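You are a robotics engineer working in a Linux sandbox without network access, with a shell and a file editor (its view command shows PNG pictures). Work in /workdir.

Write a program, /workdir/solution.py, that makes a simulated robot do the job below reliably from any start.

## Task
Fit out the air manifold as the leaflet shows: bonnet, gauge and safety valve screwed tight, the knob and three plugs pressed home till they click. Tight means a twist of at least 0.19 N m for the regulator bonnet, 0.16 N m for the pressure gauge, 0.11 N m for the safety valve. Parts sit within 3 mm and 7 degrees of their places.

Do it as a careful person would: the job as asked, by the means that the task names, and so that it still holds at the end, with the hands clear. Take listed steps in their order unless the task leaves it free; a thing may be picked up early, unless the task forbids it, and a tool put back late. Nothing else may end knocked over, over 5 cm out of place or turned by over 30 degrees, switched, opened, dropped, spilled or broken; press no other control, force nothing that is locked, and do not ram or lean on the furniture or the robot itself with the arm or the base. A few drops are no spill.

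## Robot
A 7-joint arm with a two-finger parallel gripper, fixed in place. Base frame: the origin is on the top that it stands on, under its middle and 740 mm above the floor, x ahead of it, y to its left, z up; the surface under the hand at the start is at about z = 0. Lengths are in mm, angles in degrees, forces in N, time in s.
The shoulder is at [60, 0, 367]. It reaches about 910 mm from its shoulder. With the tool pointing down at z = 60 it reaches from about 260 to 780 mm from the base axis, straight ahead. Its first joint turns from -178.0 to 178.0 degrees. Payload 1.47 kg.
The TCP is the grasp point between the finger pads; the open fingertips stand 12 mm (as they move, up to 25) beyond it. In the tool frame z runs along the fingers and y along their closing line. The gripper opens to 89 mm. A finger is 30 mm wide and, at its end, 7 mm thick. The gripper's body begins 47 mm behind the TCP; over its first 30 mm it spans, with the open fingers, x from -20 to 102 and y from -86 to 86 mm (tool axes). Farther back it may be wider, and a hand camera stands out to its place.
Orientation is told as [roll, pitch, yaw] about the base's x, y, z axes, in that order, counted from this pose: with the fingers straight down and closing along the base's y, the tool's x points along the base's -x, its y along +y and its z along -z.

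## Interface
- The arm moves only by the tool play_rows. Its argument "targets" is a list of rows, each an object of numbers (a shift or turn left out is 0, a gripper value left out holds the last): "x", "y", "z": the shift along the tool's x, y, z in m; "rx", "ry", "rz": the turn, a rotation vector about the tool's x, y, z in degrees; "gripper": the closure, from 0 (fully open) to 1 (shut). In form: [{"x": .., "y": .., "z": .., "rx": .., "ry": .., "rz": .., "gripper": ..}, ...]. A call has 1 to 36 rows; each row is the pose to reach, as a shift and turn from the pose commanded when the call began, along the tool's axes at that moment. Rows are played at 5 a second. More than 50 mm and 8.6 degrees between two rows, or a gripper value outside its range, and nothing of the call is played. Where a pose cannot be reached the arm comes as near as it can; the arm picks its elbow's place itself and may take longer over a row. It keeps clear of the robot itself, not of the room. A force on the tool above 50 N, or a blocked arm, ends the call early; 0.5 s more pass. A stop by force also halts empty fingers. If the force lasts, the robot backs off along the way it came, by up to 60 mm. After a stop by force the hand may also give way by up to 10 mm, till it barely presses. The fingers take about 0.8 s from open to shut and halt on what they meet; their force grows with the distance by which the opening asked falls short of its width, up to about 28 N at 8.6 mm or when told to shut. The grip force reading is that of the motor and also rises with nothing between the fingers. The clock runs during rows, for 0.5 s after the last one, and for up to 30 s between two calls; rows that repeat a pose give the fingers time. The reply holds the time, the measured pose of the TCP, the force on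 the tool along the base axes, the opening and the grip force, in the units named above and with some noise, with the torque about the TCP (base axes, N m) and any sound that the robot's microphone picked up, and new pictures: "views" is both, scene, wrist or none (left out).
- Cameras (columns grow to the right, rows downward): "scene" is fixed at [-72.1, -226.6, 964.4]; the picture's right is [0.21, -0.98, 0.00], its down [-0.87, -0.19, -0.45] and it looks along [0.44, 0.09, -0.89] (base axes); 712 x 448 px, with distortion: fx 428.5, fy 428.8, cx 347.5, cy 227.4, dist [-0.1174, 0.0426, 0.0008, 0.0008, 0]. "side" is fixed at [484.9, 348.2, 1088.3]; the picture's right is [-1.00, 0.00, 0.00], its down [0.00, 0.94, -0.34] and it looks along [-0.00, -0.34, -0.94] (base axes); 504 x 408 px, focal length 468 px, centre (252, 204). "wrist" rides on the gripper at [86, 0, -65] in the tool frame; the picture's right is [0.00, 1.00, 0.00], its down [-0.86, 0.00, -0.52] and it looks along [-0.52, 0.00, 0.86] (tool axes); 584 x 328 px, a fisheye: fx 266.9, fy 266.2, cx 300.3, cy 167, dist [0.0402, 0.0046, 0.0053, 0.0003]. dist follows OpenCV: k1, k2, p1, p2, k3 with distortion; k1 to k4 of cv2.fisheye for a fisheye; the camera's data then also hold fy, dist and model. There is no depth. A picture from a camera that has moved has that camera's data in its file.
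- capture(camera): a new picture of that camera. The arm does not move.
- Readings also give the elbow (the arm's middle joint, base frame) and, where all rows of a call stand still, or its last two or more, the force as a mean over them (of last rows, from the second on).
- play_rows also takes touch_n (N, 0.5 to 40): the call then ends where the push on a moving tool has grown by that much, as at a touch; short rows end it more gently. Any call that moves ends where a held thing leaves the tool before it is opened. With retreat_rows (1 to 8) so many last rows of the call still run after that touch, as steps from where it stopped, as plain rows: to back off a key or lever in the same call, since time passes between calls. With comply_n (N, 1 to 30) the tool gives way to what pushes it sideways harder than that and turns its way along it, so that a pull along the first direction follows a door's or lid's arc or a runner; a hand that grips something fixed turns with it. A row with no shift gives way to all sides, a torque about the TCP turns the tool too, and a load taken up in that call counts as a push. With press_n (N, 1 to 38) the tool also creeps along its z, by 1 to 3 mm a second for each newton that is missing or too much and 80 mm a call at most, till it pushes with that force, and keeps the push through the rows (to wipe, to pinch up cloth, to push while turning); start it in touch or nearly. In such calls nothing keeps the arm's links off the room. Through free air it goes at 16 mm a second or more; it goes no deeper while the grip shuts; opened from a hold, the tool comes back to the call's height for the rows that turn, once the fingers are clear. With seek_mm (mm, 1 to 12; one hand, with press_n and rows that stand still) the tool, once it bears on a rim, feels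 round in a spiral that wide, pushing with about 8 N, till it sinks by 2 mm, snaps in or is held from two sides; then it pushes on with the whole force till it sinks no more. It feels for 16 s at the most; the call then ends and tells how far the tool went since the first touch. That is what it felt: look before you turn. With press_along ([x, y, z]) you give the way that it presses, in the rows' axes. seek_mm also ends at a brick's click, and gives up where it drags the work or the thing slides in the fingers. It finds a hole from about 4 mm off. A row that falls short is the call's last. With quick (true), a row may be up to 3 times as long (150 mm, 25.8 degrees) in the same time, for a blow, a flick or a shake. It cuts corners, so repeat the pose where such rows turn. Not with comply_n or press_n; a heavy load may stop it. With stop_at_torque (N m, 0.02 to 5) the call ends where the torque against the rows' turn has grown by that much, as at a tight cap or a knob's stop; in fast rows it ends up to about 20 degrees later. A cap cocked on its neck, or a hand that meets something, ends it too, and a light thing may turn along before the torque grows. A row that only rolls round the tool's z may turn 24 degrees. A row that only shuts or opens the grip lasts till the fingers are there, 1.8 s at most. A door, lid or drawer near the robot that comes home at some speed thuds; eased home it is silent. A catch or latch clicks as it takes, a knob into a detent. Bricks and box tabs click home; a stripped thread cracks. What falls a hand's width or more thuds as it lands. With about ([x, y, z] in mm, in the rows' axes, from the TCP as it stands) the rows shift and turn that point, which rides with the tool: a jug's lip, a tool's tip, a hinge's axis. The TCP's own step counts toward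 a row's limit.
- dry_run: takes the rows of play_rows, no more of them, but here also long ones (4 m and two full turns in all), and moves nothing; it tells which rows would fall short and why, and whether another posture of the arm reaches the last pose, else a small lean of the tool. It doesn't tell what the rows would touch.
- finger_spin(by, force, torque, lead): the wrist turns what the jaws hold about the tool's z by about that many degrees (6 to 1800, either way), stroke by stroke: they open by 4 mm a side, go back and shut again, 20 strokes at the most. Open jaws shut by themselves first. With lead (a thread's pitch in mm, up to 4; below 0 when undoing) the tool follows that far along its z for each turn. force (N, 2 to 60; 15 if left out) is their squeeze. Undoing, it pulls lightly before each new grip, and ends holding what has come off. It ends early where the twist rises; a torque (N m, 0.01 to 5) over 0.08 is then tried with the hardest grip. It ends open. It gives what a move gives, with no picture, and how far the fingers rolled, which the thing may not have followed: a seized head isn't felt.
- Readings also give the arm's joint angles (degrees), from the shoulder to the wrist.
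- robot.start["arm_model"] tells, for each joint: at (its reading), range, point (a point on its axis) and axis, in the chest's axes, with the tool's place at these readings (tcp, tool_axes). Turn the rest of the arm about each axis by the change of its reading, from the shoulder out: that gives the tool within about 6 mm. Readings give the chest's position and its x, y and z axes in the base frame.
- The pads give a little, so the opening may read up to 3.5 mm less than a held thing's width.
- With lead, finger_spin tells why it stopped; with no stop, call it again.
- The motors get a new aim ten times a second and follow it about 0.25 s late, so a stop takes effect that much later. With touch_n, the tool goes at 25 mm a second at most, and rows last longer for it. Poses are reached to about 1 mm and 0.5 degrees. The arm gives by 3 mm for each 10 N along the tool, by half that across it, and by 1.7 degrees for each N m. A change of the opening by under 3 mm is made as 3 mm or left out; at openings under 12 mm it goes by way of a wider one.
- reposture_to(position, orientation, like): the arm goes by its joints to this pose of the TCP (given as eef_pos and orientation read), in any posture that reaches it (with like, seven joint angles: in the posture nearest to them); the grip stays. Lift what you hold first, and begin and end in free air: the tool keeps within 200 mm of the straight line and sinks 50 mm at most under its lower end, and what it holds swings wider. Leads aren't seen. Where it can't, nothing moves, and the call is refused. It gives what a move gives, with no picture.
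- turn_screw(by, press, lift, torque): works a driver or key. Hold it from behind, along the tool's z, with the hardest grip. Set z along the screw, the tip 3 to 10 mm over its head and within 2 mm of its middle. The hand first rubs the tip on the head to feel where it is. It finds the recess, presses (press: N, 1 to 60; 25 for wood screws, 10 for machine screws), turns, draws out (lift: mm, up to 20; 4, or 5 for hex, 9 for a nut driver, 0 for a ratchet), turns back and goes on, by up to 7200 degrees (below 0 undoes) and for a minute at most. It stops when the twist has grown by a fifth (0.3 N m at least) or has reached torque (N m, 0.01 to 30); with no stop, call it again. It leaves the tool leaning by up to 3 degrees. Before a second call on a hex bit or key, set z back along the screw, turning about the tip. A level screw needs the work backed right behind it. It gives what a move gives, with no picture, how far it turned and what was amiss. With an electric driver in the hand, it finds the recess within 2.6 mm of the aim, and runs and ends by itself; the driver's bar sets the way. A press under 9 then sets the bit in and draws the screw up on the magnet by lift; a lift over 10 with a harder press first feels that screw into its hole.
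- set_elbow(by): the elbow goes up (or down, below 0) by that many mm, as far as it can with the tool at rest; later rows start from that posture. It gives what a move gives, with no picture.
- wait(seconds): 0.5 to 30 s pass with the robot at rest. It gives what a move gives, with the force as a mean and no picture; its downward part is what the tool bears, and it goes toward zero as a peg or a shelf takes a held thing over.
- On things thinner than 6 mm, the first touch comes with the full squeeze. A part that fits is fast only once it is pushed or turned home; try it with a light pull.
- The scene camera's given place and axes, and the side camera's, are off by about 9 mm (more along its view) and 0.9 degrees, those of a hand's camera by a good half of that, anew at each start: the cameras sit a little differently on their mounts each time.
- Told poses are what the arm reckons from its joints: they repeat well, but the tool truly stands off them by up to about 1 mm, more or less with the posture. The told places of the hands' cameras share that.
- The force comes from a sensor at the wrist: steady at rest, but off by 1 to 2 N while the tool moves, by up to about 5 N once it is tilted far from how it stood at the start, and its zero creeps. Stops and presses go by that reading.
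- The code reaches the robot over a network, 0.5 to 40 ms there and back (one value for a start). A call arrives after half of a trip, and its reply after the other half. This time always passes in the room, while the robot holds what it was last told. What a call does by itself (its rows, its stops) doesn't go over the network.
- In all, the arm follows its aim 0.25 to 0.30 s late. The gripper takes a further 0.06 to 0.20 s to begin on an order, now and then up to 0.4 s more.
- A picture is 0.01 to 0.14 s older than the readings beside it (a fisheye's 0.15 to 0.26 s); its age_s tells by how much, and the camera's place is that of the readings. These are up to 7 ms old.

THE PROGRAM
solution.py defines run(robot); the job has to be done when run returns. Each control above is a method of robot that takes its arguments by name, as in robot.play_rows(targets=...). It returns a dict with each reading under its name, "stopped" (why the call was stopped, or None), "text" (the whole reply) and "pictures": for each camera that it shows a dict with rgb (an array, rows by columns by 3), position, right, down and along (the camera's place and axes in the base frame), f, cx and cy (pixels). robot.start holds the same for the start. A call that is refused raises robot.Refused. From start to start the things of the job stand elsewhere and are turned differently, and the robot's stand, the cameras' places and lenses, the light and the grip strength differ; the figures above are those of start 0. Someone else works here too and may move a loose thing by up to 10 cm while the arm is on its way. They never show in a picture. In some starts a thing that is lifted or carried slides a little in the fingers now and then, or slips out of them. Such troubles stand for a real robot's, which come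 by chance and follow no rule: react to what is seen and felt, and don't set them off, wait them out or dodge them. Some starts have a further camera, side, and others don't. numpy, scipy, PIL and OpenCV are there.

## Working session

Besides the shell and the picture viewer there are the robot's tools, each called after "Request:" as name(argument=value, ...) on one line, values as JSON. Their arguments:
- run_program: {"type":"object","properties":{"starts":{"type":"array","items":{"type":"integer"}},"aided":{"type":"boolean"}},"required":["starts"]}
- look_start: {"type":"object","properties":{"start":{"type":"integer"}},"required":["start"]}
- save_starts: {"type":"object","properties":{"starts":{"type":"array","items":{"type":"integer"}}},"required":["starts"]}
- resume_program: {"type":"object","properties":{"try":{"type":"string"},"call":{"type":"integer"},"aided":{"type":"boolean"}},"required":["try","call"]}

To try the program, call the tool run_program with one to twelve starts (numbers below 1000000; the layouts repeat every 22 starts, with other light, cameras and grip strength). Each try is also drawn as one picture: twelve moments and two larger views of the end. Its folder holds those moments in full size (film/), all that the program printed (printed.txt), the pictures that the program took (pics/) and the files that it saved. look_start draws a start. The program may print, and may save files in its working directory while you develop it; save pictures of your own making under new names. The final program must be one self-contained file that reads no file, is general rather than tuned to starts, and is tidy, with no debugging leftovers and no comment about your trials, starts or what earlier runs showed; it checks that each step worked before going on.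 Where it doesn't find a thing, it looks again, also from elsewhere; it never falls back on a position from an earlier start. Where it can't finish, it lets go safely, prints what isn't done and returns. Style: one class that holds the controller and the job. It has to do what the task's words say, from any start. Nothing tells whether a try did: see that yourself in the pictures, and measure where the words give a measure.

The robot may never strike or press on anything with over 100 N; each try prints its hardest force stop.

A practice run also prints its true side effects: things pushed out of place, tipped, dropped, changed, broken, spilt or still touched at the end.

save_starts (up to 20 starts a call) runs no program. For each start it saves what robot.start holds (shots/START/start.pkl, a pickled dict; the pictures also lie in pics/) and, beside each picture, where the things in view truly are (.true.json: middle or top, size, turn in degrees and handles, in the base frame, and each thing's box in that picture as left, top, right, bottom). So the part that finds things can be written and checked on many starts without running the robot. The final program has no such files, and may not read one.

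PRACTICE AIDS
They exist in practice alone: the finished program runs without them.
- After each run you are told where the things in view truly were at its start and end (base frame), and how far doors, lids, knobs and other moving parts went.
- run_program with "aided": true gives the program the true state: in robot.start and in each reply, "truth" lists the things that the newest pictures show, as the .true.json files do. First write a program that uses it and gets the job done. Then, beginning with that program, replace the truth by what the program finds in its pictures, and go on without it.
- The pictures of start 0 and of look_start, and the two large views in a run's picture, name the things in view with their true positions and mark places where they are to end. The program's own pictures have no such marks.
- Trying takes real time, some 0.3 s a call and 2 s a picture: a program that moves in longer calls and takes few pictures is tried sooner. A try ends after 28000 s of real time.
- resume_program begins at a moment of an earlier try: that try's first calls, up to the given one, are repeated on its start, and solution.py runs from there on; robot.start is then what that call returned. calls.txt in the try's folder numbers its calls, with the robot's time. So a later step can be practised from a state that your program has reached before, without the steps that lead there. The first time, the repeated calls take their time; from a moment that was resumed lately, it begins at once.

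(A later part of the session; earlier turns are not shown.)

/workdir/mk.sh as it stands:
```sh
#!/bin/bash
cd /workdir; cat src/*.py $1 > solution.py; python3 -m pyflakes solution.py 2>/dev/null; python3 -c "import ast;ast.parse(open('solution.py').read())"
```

Request:
run_program(starts=[1012,1024,1025,1026,1027,1028,1029,1030,1031,1032,1033,1034], aided=false)

```text
start 1012: the program ran to its end; ended at 1281 s after 882 calls; force stops 0; side effects: none; picture: runs/044_start1012/film.png
truly, at the start (base frame, mm): valve poppet middle [406.0, -177.0, 18.0], turned -11.0 degrees; nylon piston middle [567.0, 6.0, 13.0], turned -9.0 degrees; coil spring middle [568.0, 90.0, 14.0], turned -77.0 degrees; spring seat middle [720.0, -205.0, 9.0], turned -56.0 degrees; regulator bonnet middle [842.0, -142.0, 21.0], turned -124.0 degrees; regulator knob middle [431.0, -48.0, 10.0], turned -147.0 degrees; pressure gauge middle [644.0, -153.0, 21.0], turned -179.0 degrees; safety valve middle [306.0, -55.0, 11.0], turned 162.0 degrees; blanking plug middle [194.0, -32.0, 9.0], turned -152.0 degrees; blanking plug middle [64.0, -251.0, 9.0], turned 57.0 degrees; blanking plug middle [227.0, -300.0, 9.0], turned -51.0 degrees; leaflet middle [368.0, -449.0, 133.0], turned 176.0 degrees; plug block middle [270.0, -230.0, 12.0], turned 180.0 degrees; drilled block middle [550.0, -230.0, 9.0], turned 180.0 degrees
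truly, at the end (base frame, mm): valve poppet middle [525.0, -110.0, 40.0], turned -55.0 degrees; nylon piston middle [525.0, -110.0, 59.0], turned -84.0 degrees; coil spring middle [525.0, -110.0, 76.0], turned -92.0 degrees; spring seat middle [526.0, -110.0, 90.0], turned -25.0 degrees; regulator bonnet middle [525.0, -110.0, 76.0], turned 125.0 degrees; regulator knob middle [525.0, -110.0, 115.0], turned 122.0 degrees; pressure gauge middle [455.0, -110.0, 45.0], turned 82.0 degrees; safety valve middle [395.0, -110.0, 50.0], turned -37.0 degrees; blanking plug middle [350.0, -110.0, 65.0], turned 60.0 degrees; blanking plug middle [270.0, -110.0, 65.0], turned -89.0 degrees; blanking plug middle [310.0, -110.0, 65.0], turned 64.0 degrees; plug block middle [270.0, -230.0, 12.0], turned 180.0 degrees; drilled block middle [550.0, -230.0, 9.0], turned 180.0 degrees; leaflet middle [368.0, -449.0, 133.0], turned 176.0 degrees
The bonnet is tight at 0.31 N m.
The knob has clicked.
The gauge is tight at 0.27 N m.
Trying again: the held thing left the tool; the commanded pose is now the measured one.
Trying again: the valve was not in its place.
The valve is tight at 0.23 N m.
The plug has clicked.
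The plug has clicked.
The plug has clicked.
Done: the manifold is fitted out.

start 1024: the program ran to its end; ended at 1348 s after 883 calls; force stops 0; side effects: none; picture: runs/044_start1024/film.png
truly, at the start (base frame, mm): valve poppet middle [446.0, 413.0, 18.0], turned 71.0 degrees; nylon piston middle [687.0, 488.0, 13.0], turned -41.0 degrees; coil spring middle [788.0, 342.0, 14.0], turned 136.0 degrees; spring seat middle [362.0, 421.0, 9.0], turned 64.0 degrees; regulator bonnet middle [402.0, 500.0, 21.0], turned -85.0 degrees; regulator knob middle [175.0, 32.0, 10.0], turned -57.0 degrees; pressure gauge middle [608.0, 219.0, 21.0], turned -154.0 degrees; safety valve middle [441.0, 49.0, 11.0], turned -151.0 degrees; blanking plug middle [400.0, 383.0, 9.0], turned 136.0 degrees; blanking plug middle [276.0, 91.0, 9.0], turned 171.0 degrees; blanking plug middle [550.0, 308.0, 9.0], turned -21.0 degrees; plug block middle [444.0, 109.0, 12.0], turned -140.0 degrees
truly, at the end (base frame, mm): valve poppet middle [519.0, 364.0, 40.0], turned -79.0 degrees; nylon piston middle [520.0, 364.0, 59.0], turned 124.0 degrees; coil spring middle [520.0, 364.0, 76.0], turned -149.0 degrees; spring seat middle [520.0, 364.0, 90.0], turned -26.0 degrees; regulator bonnet middle [520.0, 364.0, 76.0], turned 154.0 degrees; regulator knob middle [520.0, 364.0, 115.0], turned -147.0 degrees; pressure gauge middle [470.0, 315.0, 45.0], turned -118.0 degrees; safety valve middle [428.0, 272.0, 50.0], turned 97.0 degrees; blanking plug middle [340.0, 184.0, 65.0], turned 139.0 degrees; blanking plug middle [368.0, 212.0, 65.0], turned -45.0 degrees; blanking plug middle [396.0, 240.0, 65.0], turned -64.0 degrees; plug block middle [444.0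, 109.0, 12.0], turned -140.0 degrees; drilled block middle [617.0, 279.0, 9.0], turned -136.0 degrees; leaflet middle [701.0, 59.0, 133.0], turned -138.0 degrees
Trying again: the plug is not seen where it was.
The bonnet is tight at 0.30 N m.
The knob has clicked.
The gauge is tight at 0.25 N m.
The valve is tight at 0.18 N m.
The plug has clicked.
The plug has clicked.
The plug has clicked.
Done: the manifold is fitted out.

start 1025: the program ran to its end; ended at 1202 s after 804 calls; force stops 0; side effects: none; picture: runs/044_start1025/film.png
truly, at the start (base frame, mm): valve poppet middle [706.0, -275.0, 18.0], turned -26.0 degrees; nylon piston middle [587.0, -149.0, 13.0], turned -2.0 degrees; coil spring middle [661.0, -214.0, 14.0], turned 92.0 degrees; spring seat middle [419.0, -120.0, 9.0], turned 0.0 degrees; regulator bonnet middle [811.0, -332.0, 21.0], turned -111.0 degrees; regulator knob middle [13.0, -208.0, 10.0], turned -146.0 degrees; pressure gauge middle [323.0, -111.0, 21.0], turned 32.0 degrees; safety valve middle [368.0, -288.0, 11.0], turned 103.0 degrees; blanking plug middle [164.0, -220.0, 9.0], turned -147.0 degrees; blanking plug middle [422.0, -388.0, 9.0], turned -131.0 degrees; blanking plug middle [214.0, -104.0, 9.0], turned -170.0 degrees
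truly, at the end (base frame, mm): valve poppet middle [525.0, -210.0, 40.0], turned -131.0 degrees; nylon piston middle [525.0, -210.0, 59.0], turned -137.0 degrees; coil spring middle [525.0, -210.0, 76.0], turned -43.0 degrees; spring seat middle [526.0, -210.0, 90.0], turned 15.0 degrees; regulator bonnet middle [525.0, -210.0, 76.0], turned 43.0 degrees; regulator knob middle [525.0, -210.0, 115.0], turned -177.0 degrees; pressure gauge middle [455.0, -210.0, 45.0], turned -114.0 degrees; safety valve middle [395.0, -210.0, 50.0], turned -132.0 degrees; blanking plug middle [270.0, -210.0, 65.0], turned -134.0 degrees; blanking plug middle [350.0, -210.0, 65.0], turned -150.0 degrees; blanking plug middle [310.0, -210.0, 65.0], turned 62.0 degrees; plug block middle [270.0, -330.0, 12.0], turned 180.0 degrees; leaflet middle [306.0, -530.0, 133.0], turned 179.0 degrees; drilled block middle [550.0, -330.0, 9.0], turned 180.0 degrees
Trying again: the valve is not seen where it was.
The bonnet is tight at 0.29 N m.
The knob has clicked.
The gauge is tight at 0.26 N m.
The valve is tight at 0.22 N m.
The plug has clicked.
The plug has clicked.
The plug has clicked.
Done: the manifold is fitted out.

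start 1026: the program ran to its end; ended at 1326 s after 883 calls; force stops 0; side effects: none; picture: runs/044_start1026/film.png
truly, at the start (base frame, mm): valve poppet middle [620.0, 380.0, 18.0], turned -103.0 degrees; nylon piston middle [677.0, 340.0, 13.0], turned -115.0 degrees; coil spring middle [680.0, 421.0, 14.0], turned 143.0 degrees; spring seat middle [592.0, 32.0, 9.0], turned 157.0 degrees; regulator bonnet middle [587.0, 453.0, 21.0], turned 85.0 degrees; regulator knob middle [350.0, 243.0, 10.0], turned -135.0 degrees; pressure gauge middle [553.0, 335.0, 21.0], turned 178.0 degrees; safety valve middle [561.0, -1.0, 11.0], turned -142.0 degrees; blanking plug middle [328.0, 47.0, 9.0], turned 56.0 degrees; blanking plug middle [499.0, -172.0, 9.0], turned -157.0 degrees; blanking plug middle [410.0, 32.0, 9.0], turned -25.0 degrees; plug block middle [495.0, 28.0, 12.0], turned -135.0 degrees; leaflet middle [767.0, -6.0, 133.0], turned -139.0 degrees
truly, at the end (base frame, mm): valve poppet middle [591.0, 294.0, 40.0], turned -134.0 degrees; nylon piston middle [591.0, 294.0, 59.0], turned 171.0 degrees; coil spring middle [591.0, 294.0, 76.0], turned -173.0 degrees; spring seat middle [591.0, 294.0, 90.0], turned -157.0 degrees; regulator bonnet middle [590.0, 293.0, 76.0], turned -8.0 degrees; regulator knob middle [590.0, 293.0, 115.0], turned -178.0 degrees; pressure gauge middle [541.0, 244.0, 45.0], turned 78.0 degrees; safety valve middle [499.0, 201.0, 50.0], turned -41.0 degrees; blanking plug middle [467.0, 170.0, 66.0], turned 105.0 degrees; blanking plug middle [410.0, 113.0, 65.0], turned -100.0 degrees; blanking plug middle [439.0, 141.0, 65.0], turned 168.0 degrees; plug block middle [495.0, 28.0, 12.0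], turned -135.0 degrees; drilled block middle [693.0, 226.0, 9.0], turned -135.0 degrees; leaflet middle [767.0, -6.0, 133.0], turned -139.0 degrees
The bonnet is tight at 0.31 N m.
Trying again: the held thing left the tool; the commanded pose is now the measured one.
Trying again: the knob was not in its place.
The knob has clicked.
The gauge is tight at 0.25 N m.
The valve is tight at 0.17 N m.
The plug has clicked.
The plug has clicked.
Done: the manifold is fitted out.

start 1027: the program ran to its end; ended at 1250 s after 797 calls; force stops 0; side effects: none; picture: runs/044_start1027/film.png
truly, at the start (base frame, mm): valve poppet middle [495.0, 229.0, 18.0], turned -77.0 degrees; nylon piston middle [518.0, 270.0, 13.0], turned 120.0 degrees; coil spring middle [561.0, 352.0, 14.0], turned 126.0 degrees; spring seat middle [473.0, 335.0, 9.0], turned -8.0 degrees; regulator bonnet middle [728.0, 345.0, 21.0], turned -106.0 degrees; regulator knob middle [189.0, 32.0, 10.0], turned 14.0 degrees; pressure gauge middle [382.0, 14.0, 21.0], turned 137.0 degrees; safety valve middle [487.0, 125.0, 11.0], turned 29.0 degrees; blanking plug middle [547.0, 3.0, 9.0], turned -29.0 degrees; blanking plug middle [296.0, -85.0, 9.0], turned 54.0 degrees; blanking plug middle [372.0, -174.0, 9.0], turned 99.0 degrees; drilled block middle [552.0, 85.0, 9.0], turned -135.0 degrees
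truly, at the end (base frame, mm): coil spring middle [450.0, 152.0, 76.0], turned 67.0 degrees; regulator bonnet middle [449.0, 152.0, 76.0], turned 38.0 degrees; regulator knob middle [449.0, 152.0, 115.0], turned -91.0 degrees; pressure gauge middle [400.0, 102.0, 45.0], turned 86.0 degrees; safety valve middle [357.0, 60.0, 50.0], turned 104.0 degrees; blanking plug middle [269.0, -28.0, 65.0], turned -89.0 degrees; blanking plug middle [325.0, 28.0, 65.0], turned 89.0 degrees; blanking plug middle [297.0, 0.0, 65.0], turned -68.0 degrees; plug block middle [354.0, -113.0, 12.0], turned -135.0 degrees; leaflet middle [583.0, -166.0, 133.0], turned -134.0 degrees; drilled block middle [552.0, 85.0, 9.0], turned -135.0 degrees
The bonnet is tight at 0.29 N m.
The knob has clicked.
The gauge is tight at 0.24 N m.
The valve is tight at 0.22 N m.
The plug has clicked.
The plug has clicked.
The plug has clicked.
Done: the manifold is fitted out.

start 1028: the program ran to its end; ended at 1353 s after 901 calls; force stops 0; side effects: none; picture: runs/044_start1028/film.png
truly, at the start (base frame, mm): valve poppet middle [724.0, 328.0, 18.0], turned 87.0 degrees; nylon piston middle [561.0, 565.0, 13.0], turned -109.0 degrees; coil spring middle [560.0, 397.0, 14.0], turned -106.0 degrees; spring seat middle [340.0, 166.0, 9.0], turned 76.0 degrees; regulator bonnet middle [280.0, 431.0, 21.0], turned 28.0 degrees; regulator knob middle [437.0, 279.0, 10.0], turned -63.0 degrees; pressure gauge middle [453.0, 540.0, 21.0], turned 132.0 degrees; safety valve middle [390.0, 365.0, 11.0], turned 38.0 degrees; blanking plug middle [361.0, 212.0, 9.0], turned 6.0 degrees; blanking plug middle [229.0, 99.0, 9.0], turned -120.0 degrees; blanking plug middle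 [361.0, 9.0, 9.0], turned 122.0 degrees; plug block middle [389.0, 134.0, 12.0], turned -135.0 degrees; drilled block middle [587.0, 332.0, 9.0], turned -135.0 degrees; leaflet middle [637.0, 53.0, 133.0], turned -140.0 degrees
truly, at the end (base frame, mm): valve poppet middle [484.0, 399.0, 40.0], turned -2.0 degrees; nylon piston middle [485.0, 400.0, 59.0], turned -78.0 degrees; coil spring middle [485.0, 399.0, 76.0], turned 103.0 degrees; spring seat middle [485.0, 400.0, 90.0], turned 32.0 degrees; regulator bonnet middle [484.0, 399.0, 76.0], turned 140.0 degrees; regulator knob middle [484.0, 399.0, 115.0], turned 161.0 degrees; pressure gauge middle [435.0, 350.0, 45.0], turned 154.0 degrees; safety valve middle [393.0, 308.0, 50.0], turned -43.0 degrees; blanking plug middle [361.0, 276.0, 65.0], turned -58.0 degrees; blanking plug middle [333.0, 247.0, 65.0], turned -27.0 degrees; blanking plug middle [304.0, 219.0, 65.0], turned 121.0 degrees; plug block middle [389.0, 134.0, 12.0], turned -135.0 degrees; drilled block middle [587.0, 332.0, 9.0], turned -135.0 degrees; leaflet middle [637.0, 53.0, 133.0], turned -140.0 degrees
Trying again: no grip fits the plug.
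Trying again: no grip fits the plug.
Trying again: no grip fits the plug.
Trying again: the fingers closed on 0.0 mm, which is not the spring.
The bonnet is tight at 0.29 N m.
The knob has clicked.
The gauge is tight at 0.25 N m.
The valve is tight at 0.17 N m.
The plug has clicked.
The plug has clicked.
The plug has clicked.
Done: the manifold is fitted out.

start 1029: the program ran to its end; ended at 1244 s after 823 calls; force stops 0; side effects: none; picture: runs/044_start1029/film.png
truly, at the start (base frame, mm): valve poppet middle [264.0, 235.0, 18.0], turned 98.0 degrees; nylon piston middle [345.0, 603.0, 13.0], turned -32.0 degrees; coil spring middle [126.0, 413.0, 14.0], turned 91.0 degrees; spring seat middle [237.0, 567.0, 9.0], turned -52.0 degrees; regulator bonnet middle [225.0, 761.0, 21.0], turned 135.0 degrees; regulator knob middle [154.0, -73.0, 10.0], turned -132.0 degrees; pressure gauge middle [265.0, 396.0, 21.0], turned -166.0 degrees; safety valve middle [268.0, 52.0, 11.0], turned -96.0 degrees; blanking plug middle [322.0, -44.0, 9.0], turned -121.0 degrees; blanking plug middle [137.0, 232.0, 9.0], turned -129.0 degrees; blanking plug middle [391.0, 161.0, 9.0], turned -18.0 degrees; leaflet middle [545.0, 348.0, 133.0], turned -86.0 degrees; plug block middle [330.0, 170.0, 12.0], turned -90.0 degrees; drilled block middle [330.0, 450.0, 9.0], turned -90.0 degrees
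truly, at the end (base frame, mm): valve poppet middle [210.0, 425.0, 40.0], turned 98.0 degrees; nylon piston middle [210.0, 425.0, 59.0], turned -122.0 degrees; coil spring middle [210.0, 425.0, 76.0], turned 76.0 degrees; spring seat middle [210.0, 426.0, 90.0], turned -65.0 degrees; regulator bonnet middle [210.0, 425.0, 76.0], turned 125.0 degrees; regulator knob middle [210.0, 425.0, 115.0], turned -177.0 degrees; pressure gauge middle [210.0, 355.0, 45.0], turned -101.0 degrees; safety valve middle [210.0, 295.0, 50.0], turned 166.0 degrees; blanking plug middle [210.0, 210.0, 65.0], turned -61.0 degrees; blanking plug middle [210.0, 170.0, 65.0], turned 30.0 degrees; blanking plug middle [210.0, 250.0, 65.0], turned 95.0 degrees; plug block middle [330.0, 170.0, 12.0], turned -90.0 degrees; drilled block middle [330.0, 450.0, 9.0], turned -90.0 degrees; leaflet middle [545.0, 348.0, 133.0], turned -86.0 degrees
Trying again: no grip fits the plug.
Trying again: the fingers closed on 0.0 mm, which is not the seat.
The bonnet is tight at 0.29 N m.
The knob has clicked.
The gauge is tight at 0.28 N m.
The valve is tight at 0.21 N m.
The plug has clicked.
The plug has clicked.
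The plug has clicked.
Done: the manifold is fitted out.

start 1030: the program ran to its end; ended at 1206 s after 787 calls; force stops 0; side effects: none; picture: runs/044_start1030/film.png
truly, at the start (base frame, mm): valve poppet middle [523.0, 175.0, 18.0], turned -105.0 degrees; nylon piston middle [524.0, 537.0, 13.0], turned 32.0 degrees; coil spring middle [683.0, 342.0, 14.0], turned 12.0 degrees; spring seat middle [722.0, 474.0, 9.0], turned 8.0 degrees; regulator bonnet middle [385.0, 511.0, 21.0], turned 119.0 degrees; regulator knob middle [204.0, 229.0, 10.0], turned 11.0 degrees; pressure gauge middle [572.0, 385.0, 21.0], turned -119.0 degrees; safety valve middle [297.0, 10.0, 11.0], turned -117.0 degrees; blanking plug middle [277.0, 122.0, 9.0], turned -133.0 degrees; blanking plug middle [310.0, 286.0, 9.0], turned -115.0 degrees; blanking plug middle [321.0, 399.0, 9.0], turned -173.0 degrees; plug block middle [389.0, 134.0, 12.0], turned -135.0 degrees; leaflet middle [648.0, 89.0, 133.0], turned -138.0 degrees; drilled block middle [587.0, 332.0, 9.0], turned -135.0 degrees
truly, at the end (base frame, mm): valve poppet middle [485.0, 399.0, 40.0], turned 135.0 degrees; nylon piston middle [484.0, 399.0, 59.0], turned -75.0 degrees; coil spring middle [485.0, 399.0, 76.0], turned -62.0 degrees; spring seat middle [485.0, 399.0, 90.0], turned -157.0 degrees; regulator bonnet middle [484.0, 399.0, 76.0], turned 95.0 degrees; regulator knob middle [484.0, 399.0, 115.0], turned -77.0 degrees; pressure gauge middle [435.0, 350.0, 45.0], turned 127.0 degrees; safety valve middle [393.0, 308.0, 50.0], turned 121.0 degrees; blanking plug middle [332.0, 247.0, 65.0], turned -29.0 degrees; blanking plug middle [304.0, 219.0, 65.0], turned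 -57.0 degrees; blanking plug middle [361.0, 276.0, 65.0], turned -74.0 degrees; plug block middle [389.0, 134.0, 12.0], turned -135.0 degrees; drilled block middle [587.0, 332.0, 9.0], turned -135.0 degrees; leaflet middle [648.0, 89.0, 133.0], turned -138.0 degrees
The bonnet is tight at 0.32 N m.
The knob has clicked.
The gauge is tight at 0.26 N m.
The valve is tight at 0.19 N m.
The plug has clicked.
The plug has clicked.
The plug has clicked.
Done: the manifold is fitted out.

start 1031: the program ran to its end; ended at 1271 s after 833 calls; force stops 0; side effects: none; picture: runs/044_start1031/film.png
truly, at the start (base frame, mm): valve poppet middle [513.0, 479.0, 18.0], turned 176.0 degrees; nylon piston middle [540.0, 558.0, 13.0], turned 111.0 degrees; coil spring middle [736.0, 369.0, 14.0], turned -164.0 degrees; spring seat middle [753.0, 422.0, 9.0], turned 29.0 degrees; regulator bonnet middle [396.0, 495.0, 21.0], turned 153.0 degrees; regulator knob middle [335.0, 387.0, 10.0], turned -95.0 degrees; pressure gauge middle [457.0, 380.0, 21.0], turned -98.0 degrees; safety valve middle [479.0, 147.0, 11.0], turned -151.0 degrees; blanking plug middle [308.0, -30.0, 9.0], turned -96.0 degrees; blanking plug middle [492.0, 222.0, 9.0], turned -53.0 degrees; blanking plug middle [344.0, 312.0, 9.0], turned 153.0 degrees; drilled block middle [622.0, 297.0, 9.0], turned -135.0 degrees; plug block middle [384.0, 112.0, 12.0], turned -133.0 degrees; leaflet middle [710.0, 98.0, 133.0], turned -133.0 degrees
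truly, at the end (base frame, mm): valve poppet middle [520.0, 364.0, 40.0], turned 176.0 degrees; nylon piston middle [520.0, 364.0, 59.0], turned -55.0 degrees; coil spring middle [520.0, 365.0, 76.0], turned -165.0 degrees; spring seat middle [521.0, 365.0, 90.0], turned -47.0 degrees; regulator bonnet middle [520.0, 364.0, 76.0], turned 173.0 degrees; regulator knob middle [520.0, 364.0, 115.0], turned 101.0 degrees; pressure gauge middle [470.0, 315.0, 45.0], turned 148.0 degrees; safety valve middle [428.0, 272.0, 50.0], turned -8.0 degrees; blanking plug middle [340.0, 184.0, 65.0], turned -43.0 degrees; blanking plug middle [368.0, 212.0, 65.0], turned 129.0 degrees; blanking plug middle [396.0, 240.0, 65.0], turned 90.0 degrees; plug block middle [384.0, 112.0, 12.0], turned -133.0 degrees; drilled block middle [622.0, 297.0, 9.0], turned -135.0 degrees; leaflet middle [710.0, 98.0, 133.0], turned -133.0 degrees
The bonnet is tight at 0.30 N m.
The knob has clicked.
The gauge is tight at 0.24 N m.
The valve is tight at 0.17 N m.
The plug has clicked.
The plug has clicked.
The plug has clicked.
Done: the manifold is fitted out.

start 1032: the program ran to its end; ended at 1425 s after 990 calls; force stops 0; side effects: none; picture: runs/044_start1032/film.png
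truly, at the start (base frame, mm): valve poppet middle [619.0, 381.0, 18.0], turned 7.0 degrees; nylon piston middle [484.0, 387.0, 13.0], turned -117.0 degrees; coil spring middle [706.0, 329.0, 14.0], turned -172.0 degrees; spring seat middle [617.0, 278.0, 9.0], turned 123.0 degrees; regulator bonnet middle [370.0, 481.0, 21.0], turned 144.0 degrees; regulator knob middle [221.0, 245.0, 10.0], turned 68.0 degrees; pressure gauge middle [265.0, 454.0, 21.0], turned 51.0 degrees; safety valve middle [215.0, 60.0, 11.0], turned 123.0 degrees; blanking plug middle [399.0, 184.0, 9.0], turned -38.0 degrees; blanking plug middle [402.0, 79.0, 9.0], turned -8.0 degrees; blanking plug middle [85.0, 282.0, 9.0], turned 104.0 degrees; drilled block middle [516.0, 262.0, 9.0], turned -135.0 degrees; leaflet middle [608.0, 76.0, 133.0], turned -138.0 degrees; plug block middle [309.0, 28.0, 12.0], turned -129.0 degrees
truly, at the end (base frame, mm): valve poppet middle [414.0, 329.0, 40.0], turned -81.0 degrees; nylon piston middle [414.0, 329.0, 59.0], turned -131.0 degrees; coil spring middle [414.0, 329.0, 76.0], turned 11.0 degrees; spring seat middle [414.0, 329.0, 90.0], turned 107.0 degrees; regulator bonnet middle [414.0, 329.0, 76.0], turned -55.0 degrees; regulator knob middle [414.0, 329.0, 115.0], turned 84.0 degrees; pressure gauge middle [364.0, 279.0, 45.0], turned -58.0 degrees; safety valve middle [322.0, 237.0, 50.0], turned 150.0 degrees; blanking plug middle [290.0, 205.0, 65.0], turned -50.0 degrees; blanking plug middle [342.0, 314.0, 9.0], turned -61.0 degrees; blanking plug middle [262.0, 177.0, 65.0], turned 107.0 degrees; drilled block middle [516.0, 262.0, 9.0], turned -135.0 degrees; plug block middle [309.0, 28.0, 12.0], turned -129.0 degrees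; leaflet middle [608.0, 76.0, 133.0], turned -138.0 degrees
Trying again: stopped in row 6: the held thing left the tool; the commanded pose is now the measured one.
Trying again: the fingers closed on 0.0 mm, which is not the seat.
The bonnet is tight at 0.30 N m.
The knob has clicked.
The gauge is tight at 0.25 N m.
The valve is tight at 0.20 N m.
The plug has clicked.
Trying again: the held thing left the tool; the commanded pose is now the measured one.
The plug has clicked.
Trying again: no grip fits the plug.
Trying again: no grip fits the plug.
Trying again: no grip fits the plug.
Trying again: no grip fits the plug.
Trying again: no grip fits the plug.
Trying again: no grip fits the plug.
Trying again: no grip fits the plug.
Trying again: no grip fits the plug.
Trying again: no grip fits the plug.
Not done: plug (no grip fits the plug).

start 1033: the program ran to its end; ended at 932 s after 635 calls; force stops 0; side effects: none; picture: runs/044_start1033/film.png
truly, at the start (base frame, mm): valve poppet middle [268.0, 255.0, 18.0], turned 56.0 degrees; nylon piston middle [749.0, 343.0, 13.0], turned -155.0 degrees; coil spring middle [591.0, 344.0, 14.0], turned -172.0 degrees; spring seat middle [522.0, 296.0, 9.0], turned -122.0 degrees; regulator bonnet middle [217.0, 287.0, 21.0], turned -147.0 degrees; regulator knob middle [250.0, 197.0, 10.0], turned 12.0 degrees; pressure gauge middle [369.0, 361.0, 21.0], turned 176.0 degrees; safety valve middle [618.0, 246.0, 11.0], turned 102.0 degrees; blanking plug middle [439.0, 192.0, 9.0], turned -172.0 degrees; blanking plug middle [303.0, 84.0, 9.0], turned -160.0 degrees; blanking plug middle [405.0, 33.0, 27.0], turned 122.0 degrees; drilled block middle [516.0, 191.0, 9.0], turned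 -135.0 degrees; leaflet middle [594.0, -44.0, 133.0], turned -142.0 degrees; plug block middle [341.0, -27.0, 12.0], turned -138.0 degrees
truly, at the end (base frame, mm): valve poppet middle [414.0, 258.0, 40.0], turned -34.0 degrees; nylon piston middle [414.0, 258.0, 59.0], turned 75.0 degrees; coil spring middle [414.0, 258.0, 76.0], turned 127.0 degrees; spring seat middle [414.0, 259.0, 90.0], turned -138.0 degrees; regulator bonnet middle [414.0, 258.0, 76.0], turned -88.0 degrees; regulator knob middle [250.0, 197.0, 10.0], turned 12.0 degrees; pressure gauge middle [369.0, 361.0, 21.0], turned 176.0 degrees; safety valve middle [618.0, 246.0, 11.0], turned 102.0 degrees; blanking plug middle [439.0, 192.0, 9.0], turned -172.0 degrees; blanking plug middle [259.0, 425.0, 9.0], turned -89.0 degrees; blanking plug middle [405.0, 33.0, 27.0], turned 122.0 degrees; drilled block middle [516.0, 191.0, 9.0], turned -135.0 degrees; plug block middle [341.0, -27.0, 12.0], turned -138.0 degrees; leaflet middle [594.0, -44.0, 133.0], turned -142.0 degrees
Trying again: the fingers closed on 0.0 mm, which is not the piston.
Trying again: the bonnet is not screwed tight.
Trying again: the bonnet is not screwed tight.
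Trying again: the bonnet is not screwed tight.
Trying again: the bonnet is not screwed tight.
Trying again: the bonnet is not screwed tight.
Trying again: the bonnet is not screwed tight.
Trying again: the bonnet is not screwed tight.
Trying again: the bonnet is not screwed tight.
Trying again: the bonnet is not screwed tight.
Not done: bonnet, knob, gauge, valve, plug, plug, plug (the bonnet is not screwed tight).

start 1034: the program ran to its end; ended at 1298 s after 880 calls; force stops 0; side effects: none; picture: runs/044_start1034/film.png
truly, at the start (base frame, mm): valve poppet middle [406.0, -177.0, 18.0], turned -11.0 degrees; nylon piston middle [567.0, 6.0, 13.0], turned -9.0 degrees; coil spring middle [568.0, 90.0, 14.0], turned -77.0 degrees; spring seat middle [720.0, -205.0, 9.0], turned -56.0 degrees; regulator bonnet middle [842.0, -142.0, 21.0], turned -124.0 degrees; regulator knob middle [431.0, -48.0, 10.0], turned -147.0 degrees; pressure gauge middle [644.0, -153.0, 21.0], turned -179.0 degrees; safety valve middle [306.0, -55.0, 11.0], turned 162.0 degrees; blanking plug middle [194.0, -32.0, 9.0], turned -152.0 degrees; blanking plug middle [64.0, -251.0, 9.0], turned 57.0 degrees; blanking plug middle [227.0, -300.0, 9.0], turned -51.0 degrees
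truly, at the end (base frame, mm): valve poppet middle [525.0, -110.0, 40.0], turned 65.0 degrees; nylon piston middle [525.0, -110.0, 59.0], turned 170.0 degrees; coil spring middle [525.0, -110.0, 76.0], turned 134.0 degrees; spring seat middle [525.0, -110.0, 90.0], turned -115.0 degrees; regulator bonnet middle [525.0, -110.0, 76.0], turned -9.0 degrees; regulator knob middle [525.0, -110.0, 115.0], turned 103.0 degrees; pressure gauge middle [455.0, -110.0, 45.0], turned 82.0 degrees; safety valve middle [395.0, -110.0, 50.0], turned -63.0 degrees; blanking plug middle [350.0, -110.0, 65.0], turned -154.0 degrees; blanking plug middle [270.0, -110.0, 65.0], turned -90.0 degrees; blanking plug middle [310.0, -110.0, 65.0], turned -144.0 degrees; plug block middle [270.0, -230.0, 12.0], turned 180.0 degrees; drilled block middle [550.0, -230.0, 9.0], turned -180.0 degrees; leaflet middle [368.0, -449.0, 133.0], turned 176.0 degrees
The bonnet is tight at 0.33 N m.
The knob has clicked.
The gauge is tight at 0.24 N m.
The valve is tight at 0.17 N m.
Trying again: the held thing left the tool; the commanded pose is now the measured one.
Trying again: the plug was not in its place.
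The plug has clicked.
The plug has clicked.
The plug has clicked.
Done: the manifold is fitted out.
```

View /workdir/runs/044_start1033/film.png

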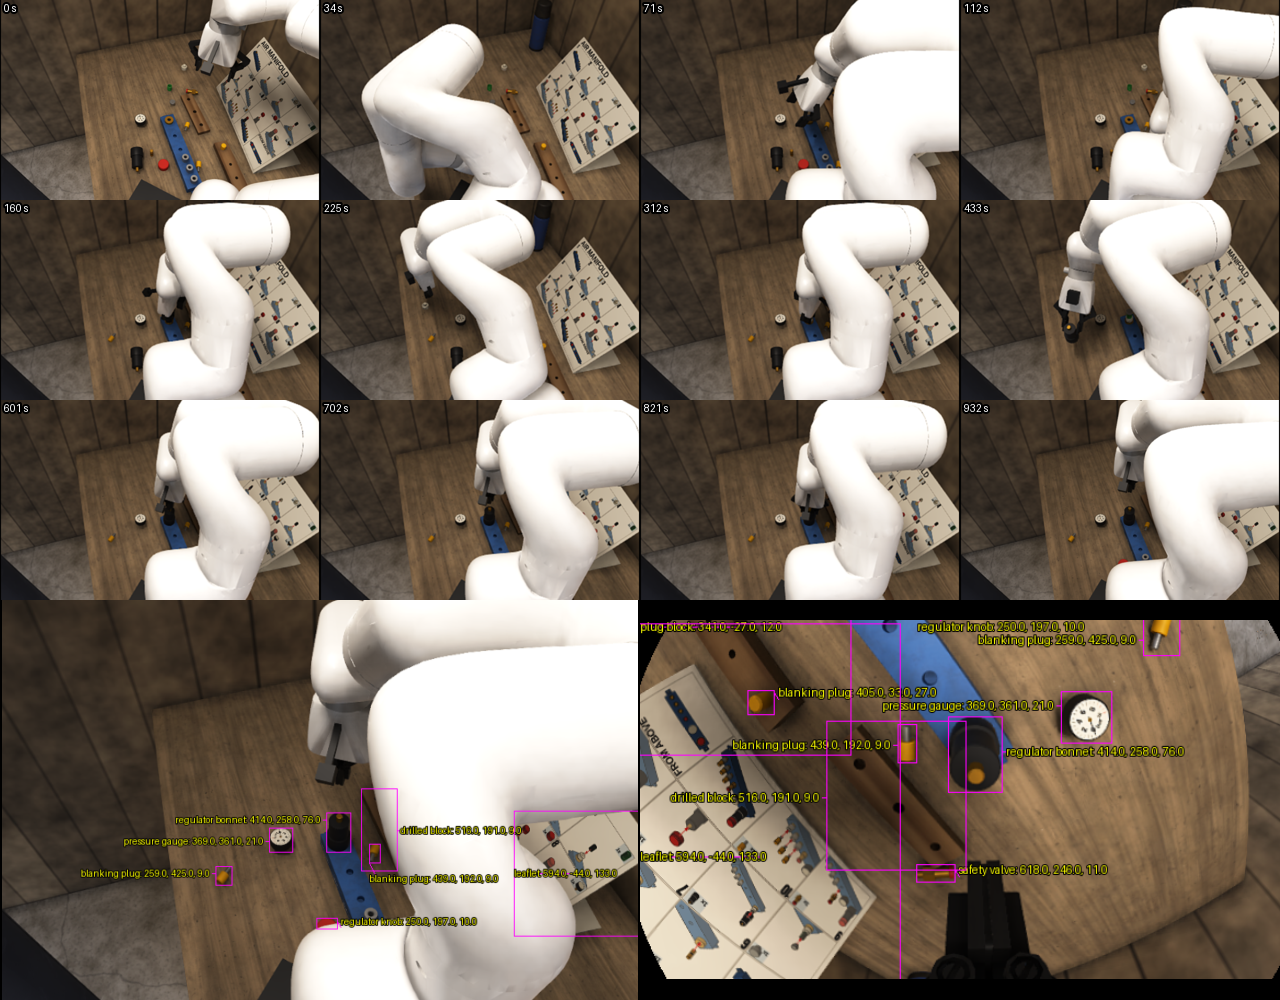

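```bash
cd /workdir; cp solution.py /tmp/sol_044.py; cat dev/mkresume.py; sed -n 70,140p dev/trace.py; tail -n +300 runs/044_start1033/calls.txt | awk '{printf "%s:%s:%s ", $1,$2,substr($4,1,1)}' | head -c 3000
```

```text
import sys,glob,pickle,zlib,base64,subprocess
run,step=sys.argv[1],int(sys.argv[2]); d=glob.glob(f'/workdir/runs/{run}*')[0]
n,st=pickle.load(open(d+'/steps.pkl','rb'))[step]
subprocess.run(['/workdir/mk.sh','dev/trace.py '+' '.join(sys.argv[3:])])
open('/workdir/solution.py','a').write(f"\nRESUME={base64.b64encode(zlib.compress(pickle.dumps((step,st)))).decode()!r}\n")
print(d,'call',n)
        return r
    def prepare(s):
        super().prepare()
        s.fitted=[standing(k,s.at(x,0,FEET[k][2])) for k,x in STEPS[:FIRST]]; s.done=FIRST
def _wrap(name):
    g=getattr(Dev,name)
    def f(s,*a,**k):
        n=s.robot.n
        try: r=g(s,*a,**k)
        except Exception as e: print(f'#{n} t{s.robot.t:.0f} {name}{_fmt(a)} RAISED {e!r}'); raise
        print(f'#{n}-{s.robot.n} t{s.robot.t:.0f} {name}{_fmt(a) if name not in("take","put_in","put_down","last_look") else ""} -> {_fmt(r)}'); return r
    setattr(Dev,name,f)
for _n in 'find_manifold find_leaflet calibrate survey inspect plan last_look take put_down put_in touch_top press screw bring secure hemmed_in'.split(): _wrap(_n)
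def run(robot):
    spy=Spy(robot)
    if RESUME: spy.start={**robot.start,'pictures':spy.capture(camera='wrist')['pictures']}
    f=Dev(spy)
    try:
        if RESUME:
            import base64,zlib
            step,st=pickle.loads(zlib.decompress(base64.b64decode(RESUME))); vars(f).update(st)
            f.loose,f.fitted=[[Record(**p) for p in st[n]] for n in('loose','fitted')]
            f.prepare=lambda:None; f.done=step
            if 'experiment' in globals(): experiment(f)
            else: f.run()
        else: f.run()
    except Exception: print(traceback.format_exc())
    finally:
        st=_state(f); pickle.dump(STATES,open('steps.pkl','wb'))
        pickle.dump(st,open('state.pkl','wb'))
        LOG.close(); builtins.print(''.join([l for l in open('log.txt') if l.startswith(('Not','Done')) or 'Error' in l and 'RAISED' not in l][-2:]),f'calls {f.robot.n} t {f.robot.t} cpu {_t.process_time():.0f} MB {__import__("resource").getrusage(0).ru_maxrss//1000}')
300:469.8:p 301:471.1:r 302:472.1:r 303:476.5:p 304:478.9:p 305:479.9:p 306:481.1:p 307:483.5:p 308:484.9:p 309:485.7:r 310:488.1:p 311:489.2:p 312:490.6:p 313:493.0:r 314:494.1:p 315:497.7:p 316:498.7:w 317:499.8:w 318:500.8:w 319:502.5:p 320:506.7:p 321:507.8:p 322:511.2:p 323:512.0:p 324:513.9:p 325:518.6:p 326:519.6:p 327:523.0:p 328:523.8:p 329:525.5:p 330:530.0:p 331:531.2:p 332:534.6:p 333:535.4:p 334:536.5:p 335:540.0:p 336:540.8:p 337:541.8:w 338:542.5:p 339:543.6:w 340:544.6:w 341:545.6:w 342:546.6:p 343:548.7:p 344:550.2:p 345:552.5:r 346:554.9:p 347:556.5:p 348:557.5:p 349:558.9:p 350:559.7:p 351:560.5:r 352:562.9:p 353:564.6:p 354:565.6:p 355:567.0:p 356:569.5:r 357:571.9:r 358:573.3:p 359:577.1:p 360:578.1:w 361:579.1:w 362:580.1:w 363:581.3:p 364:582.1:p 365:582.8:p 366:583.9:w 367:584.6:p 368:585.6:w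 369:586.7:w 370:587.7:w 371:588.5:p 372:589.5:w 373:590.5:w 374:591.5:w 375:592.7:p 376:594.9:p 377:596.3:p 378:597.1:r 379:599.5:p 380:601.2:p 381:602.2:p 382:603.6:p 383:605.1:r 384:606.8:r 385:607.9:w 386:607.9:c 387:609.8:r 388:610.8:w 389:610.9:c 390:613.0:r 391:614.0:w 392:614.0:c 393:615.6:r 394:616.6:w 395:616.6:c 396:618.3:r 397:619.8:r 398:620.8:w 399:620.8:c 400:622.9:r 401:623.9:w 402:623.9:c 403:625.0:p 404:626.6:r 405:629.0:p 406:630.7:p 407:631.7:p 408:633.1:p 409:634.1:r 410:635.5:p 411:639.2:p 412:640.3:w 413:641.3:w 414:642.3:w 415:644.0:p 416:644.8:p 417:645.5:p 418:646.6:w 419:647.3:p 420:648.4:w 421:649.4:w 422:650.4:w 423:651.8:p 424:653.9:p 425:655.3:p 426:656.2:r 427:658.7:p 428:660.4:p 429:661.6:p 430:662.9:p 431:663.7:p 432:664.5:r 433:666.9:p 434:668.7:p 435:669.7:p 436:671.1:p 437:672.1:r 438:673.5:p 439:677.3:p 440:678.3:w 441:679.3:w 442:680.3:w 443:682.0:p 444:682.8:p 445:683.5:p 446:684.6:w 447:685.3:p 448:686.4:w 449:687.4:w 450:688.4:w 451:689.6:p 452:691.7:p 453:693.1:p 454:694.0:r 455:696.3:p 456:698.1:p 457:699.3:p 458:700.7:p 459:701.5:p 460:702.3:r 461:704.6:p 462:706.4:p 463:707.4:p 464:708.8:p 465:709.8:r 466:711.2:p 467:715.0:p 468:716.0:w 469:717.0:w 470:718.0:w 471:719.2:p 472:720.0:p 473:720.7:p 474:721.8:w 475:722.5:p 476:723.5:w 477:724.6:w 478:725.6:w 479:727.0:p 480:729.1:p 481:730.5:p 482:731.3:r 483:733.7:p 484:735.4:p 485:736.6:p 486:738.0:p 487:740.3:r 488:742.0:r 489:743.0:w 490:743.0:c 491:744.8:r 492:745.8:w 493:745.8:c 494:748.6:r 495:749.6:w 496:749.6:c 497:751.8:r 498:752.9:w 499:752.9:c 500:755.4:r 501:756.9:r 502:757.9:w 503:757.9:c 504:759.9:r 505:760.9:w 506:760.9:c 507:762.0:p 508:763.6:r 509:766.0:p 510:767.7:p 511:768.7:p 512:770.1:p 513:771.1:r 514:772.5:p 515:776.3:p 516:777.3:w 517:778.3:w 518:779.3:w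 519:781.0:p 520:781.8:p 521:782.5:p 522:783.6:w 523:784.3:p 524:785.4:w 525:786.4:w 526:787.4:w 527:788.6:p 528:790.7:p 529:792.1:p 530:793.0:r 531:795.3:p 532:797.0:p 533:798.1:p 534:799.5:p 535:800.3:p 536:801.1:r 537:803.5:p 538:805.2:p 539:806.2:p 540:807.6:p 541:808.6:r 542:810.0:p 543:813.8:p 544:814.8:w 545:815.8:w 546:816.8:w 547:818.5:p 548:819.3:p 549:820.0:p 
```

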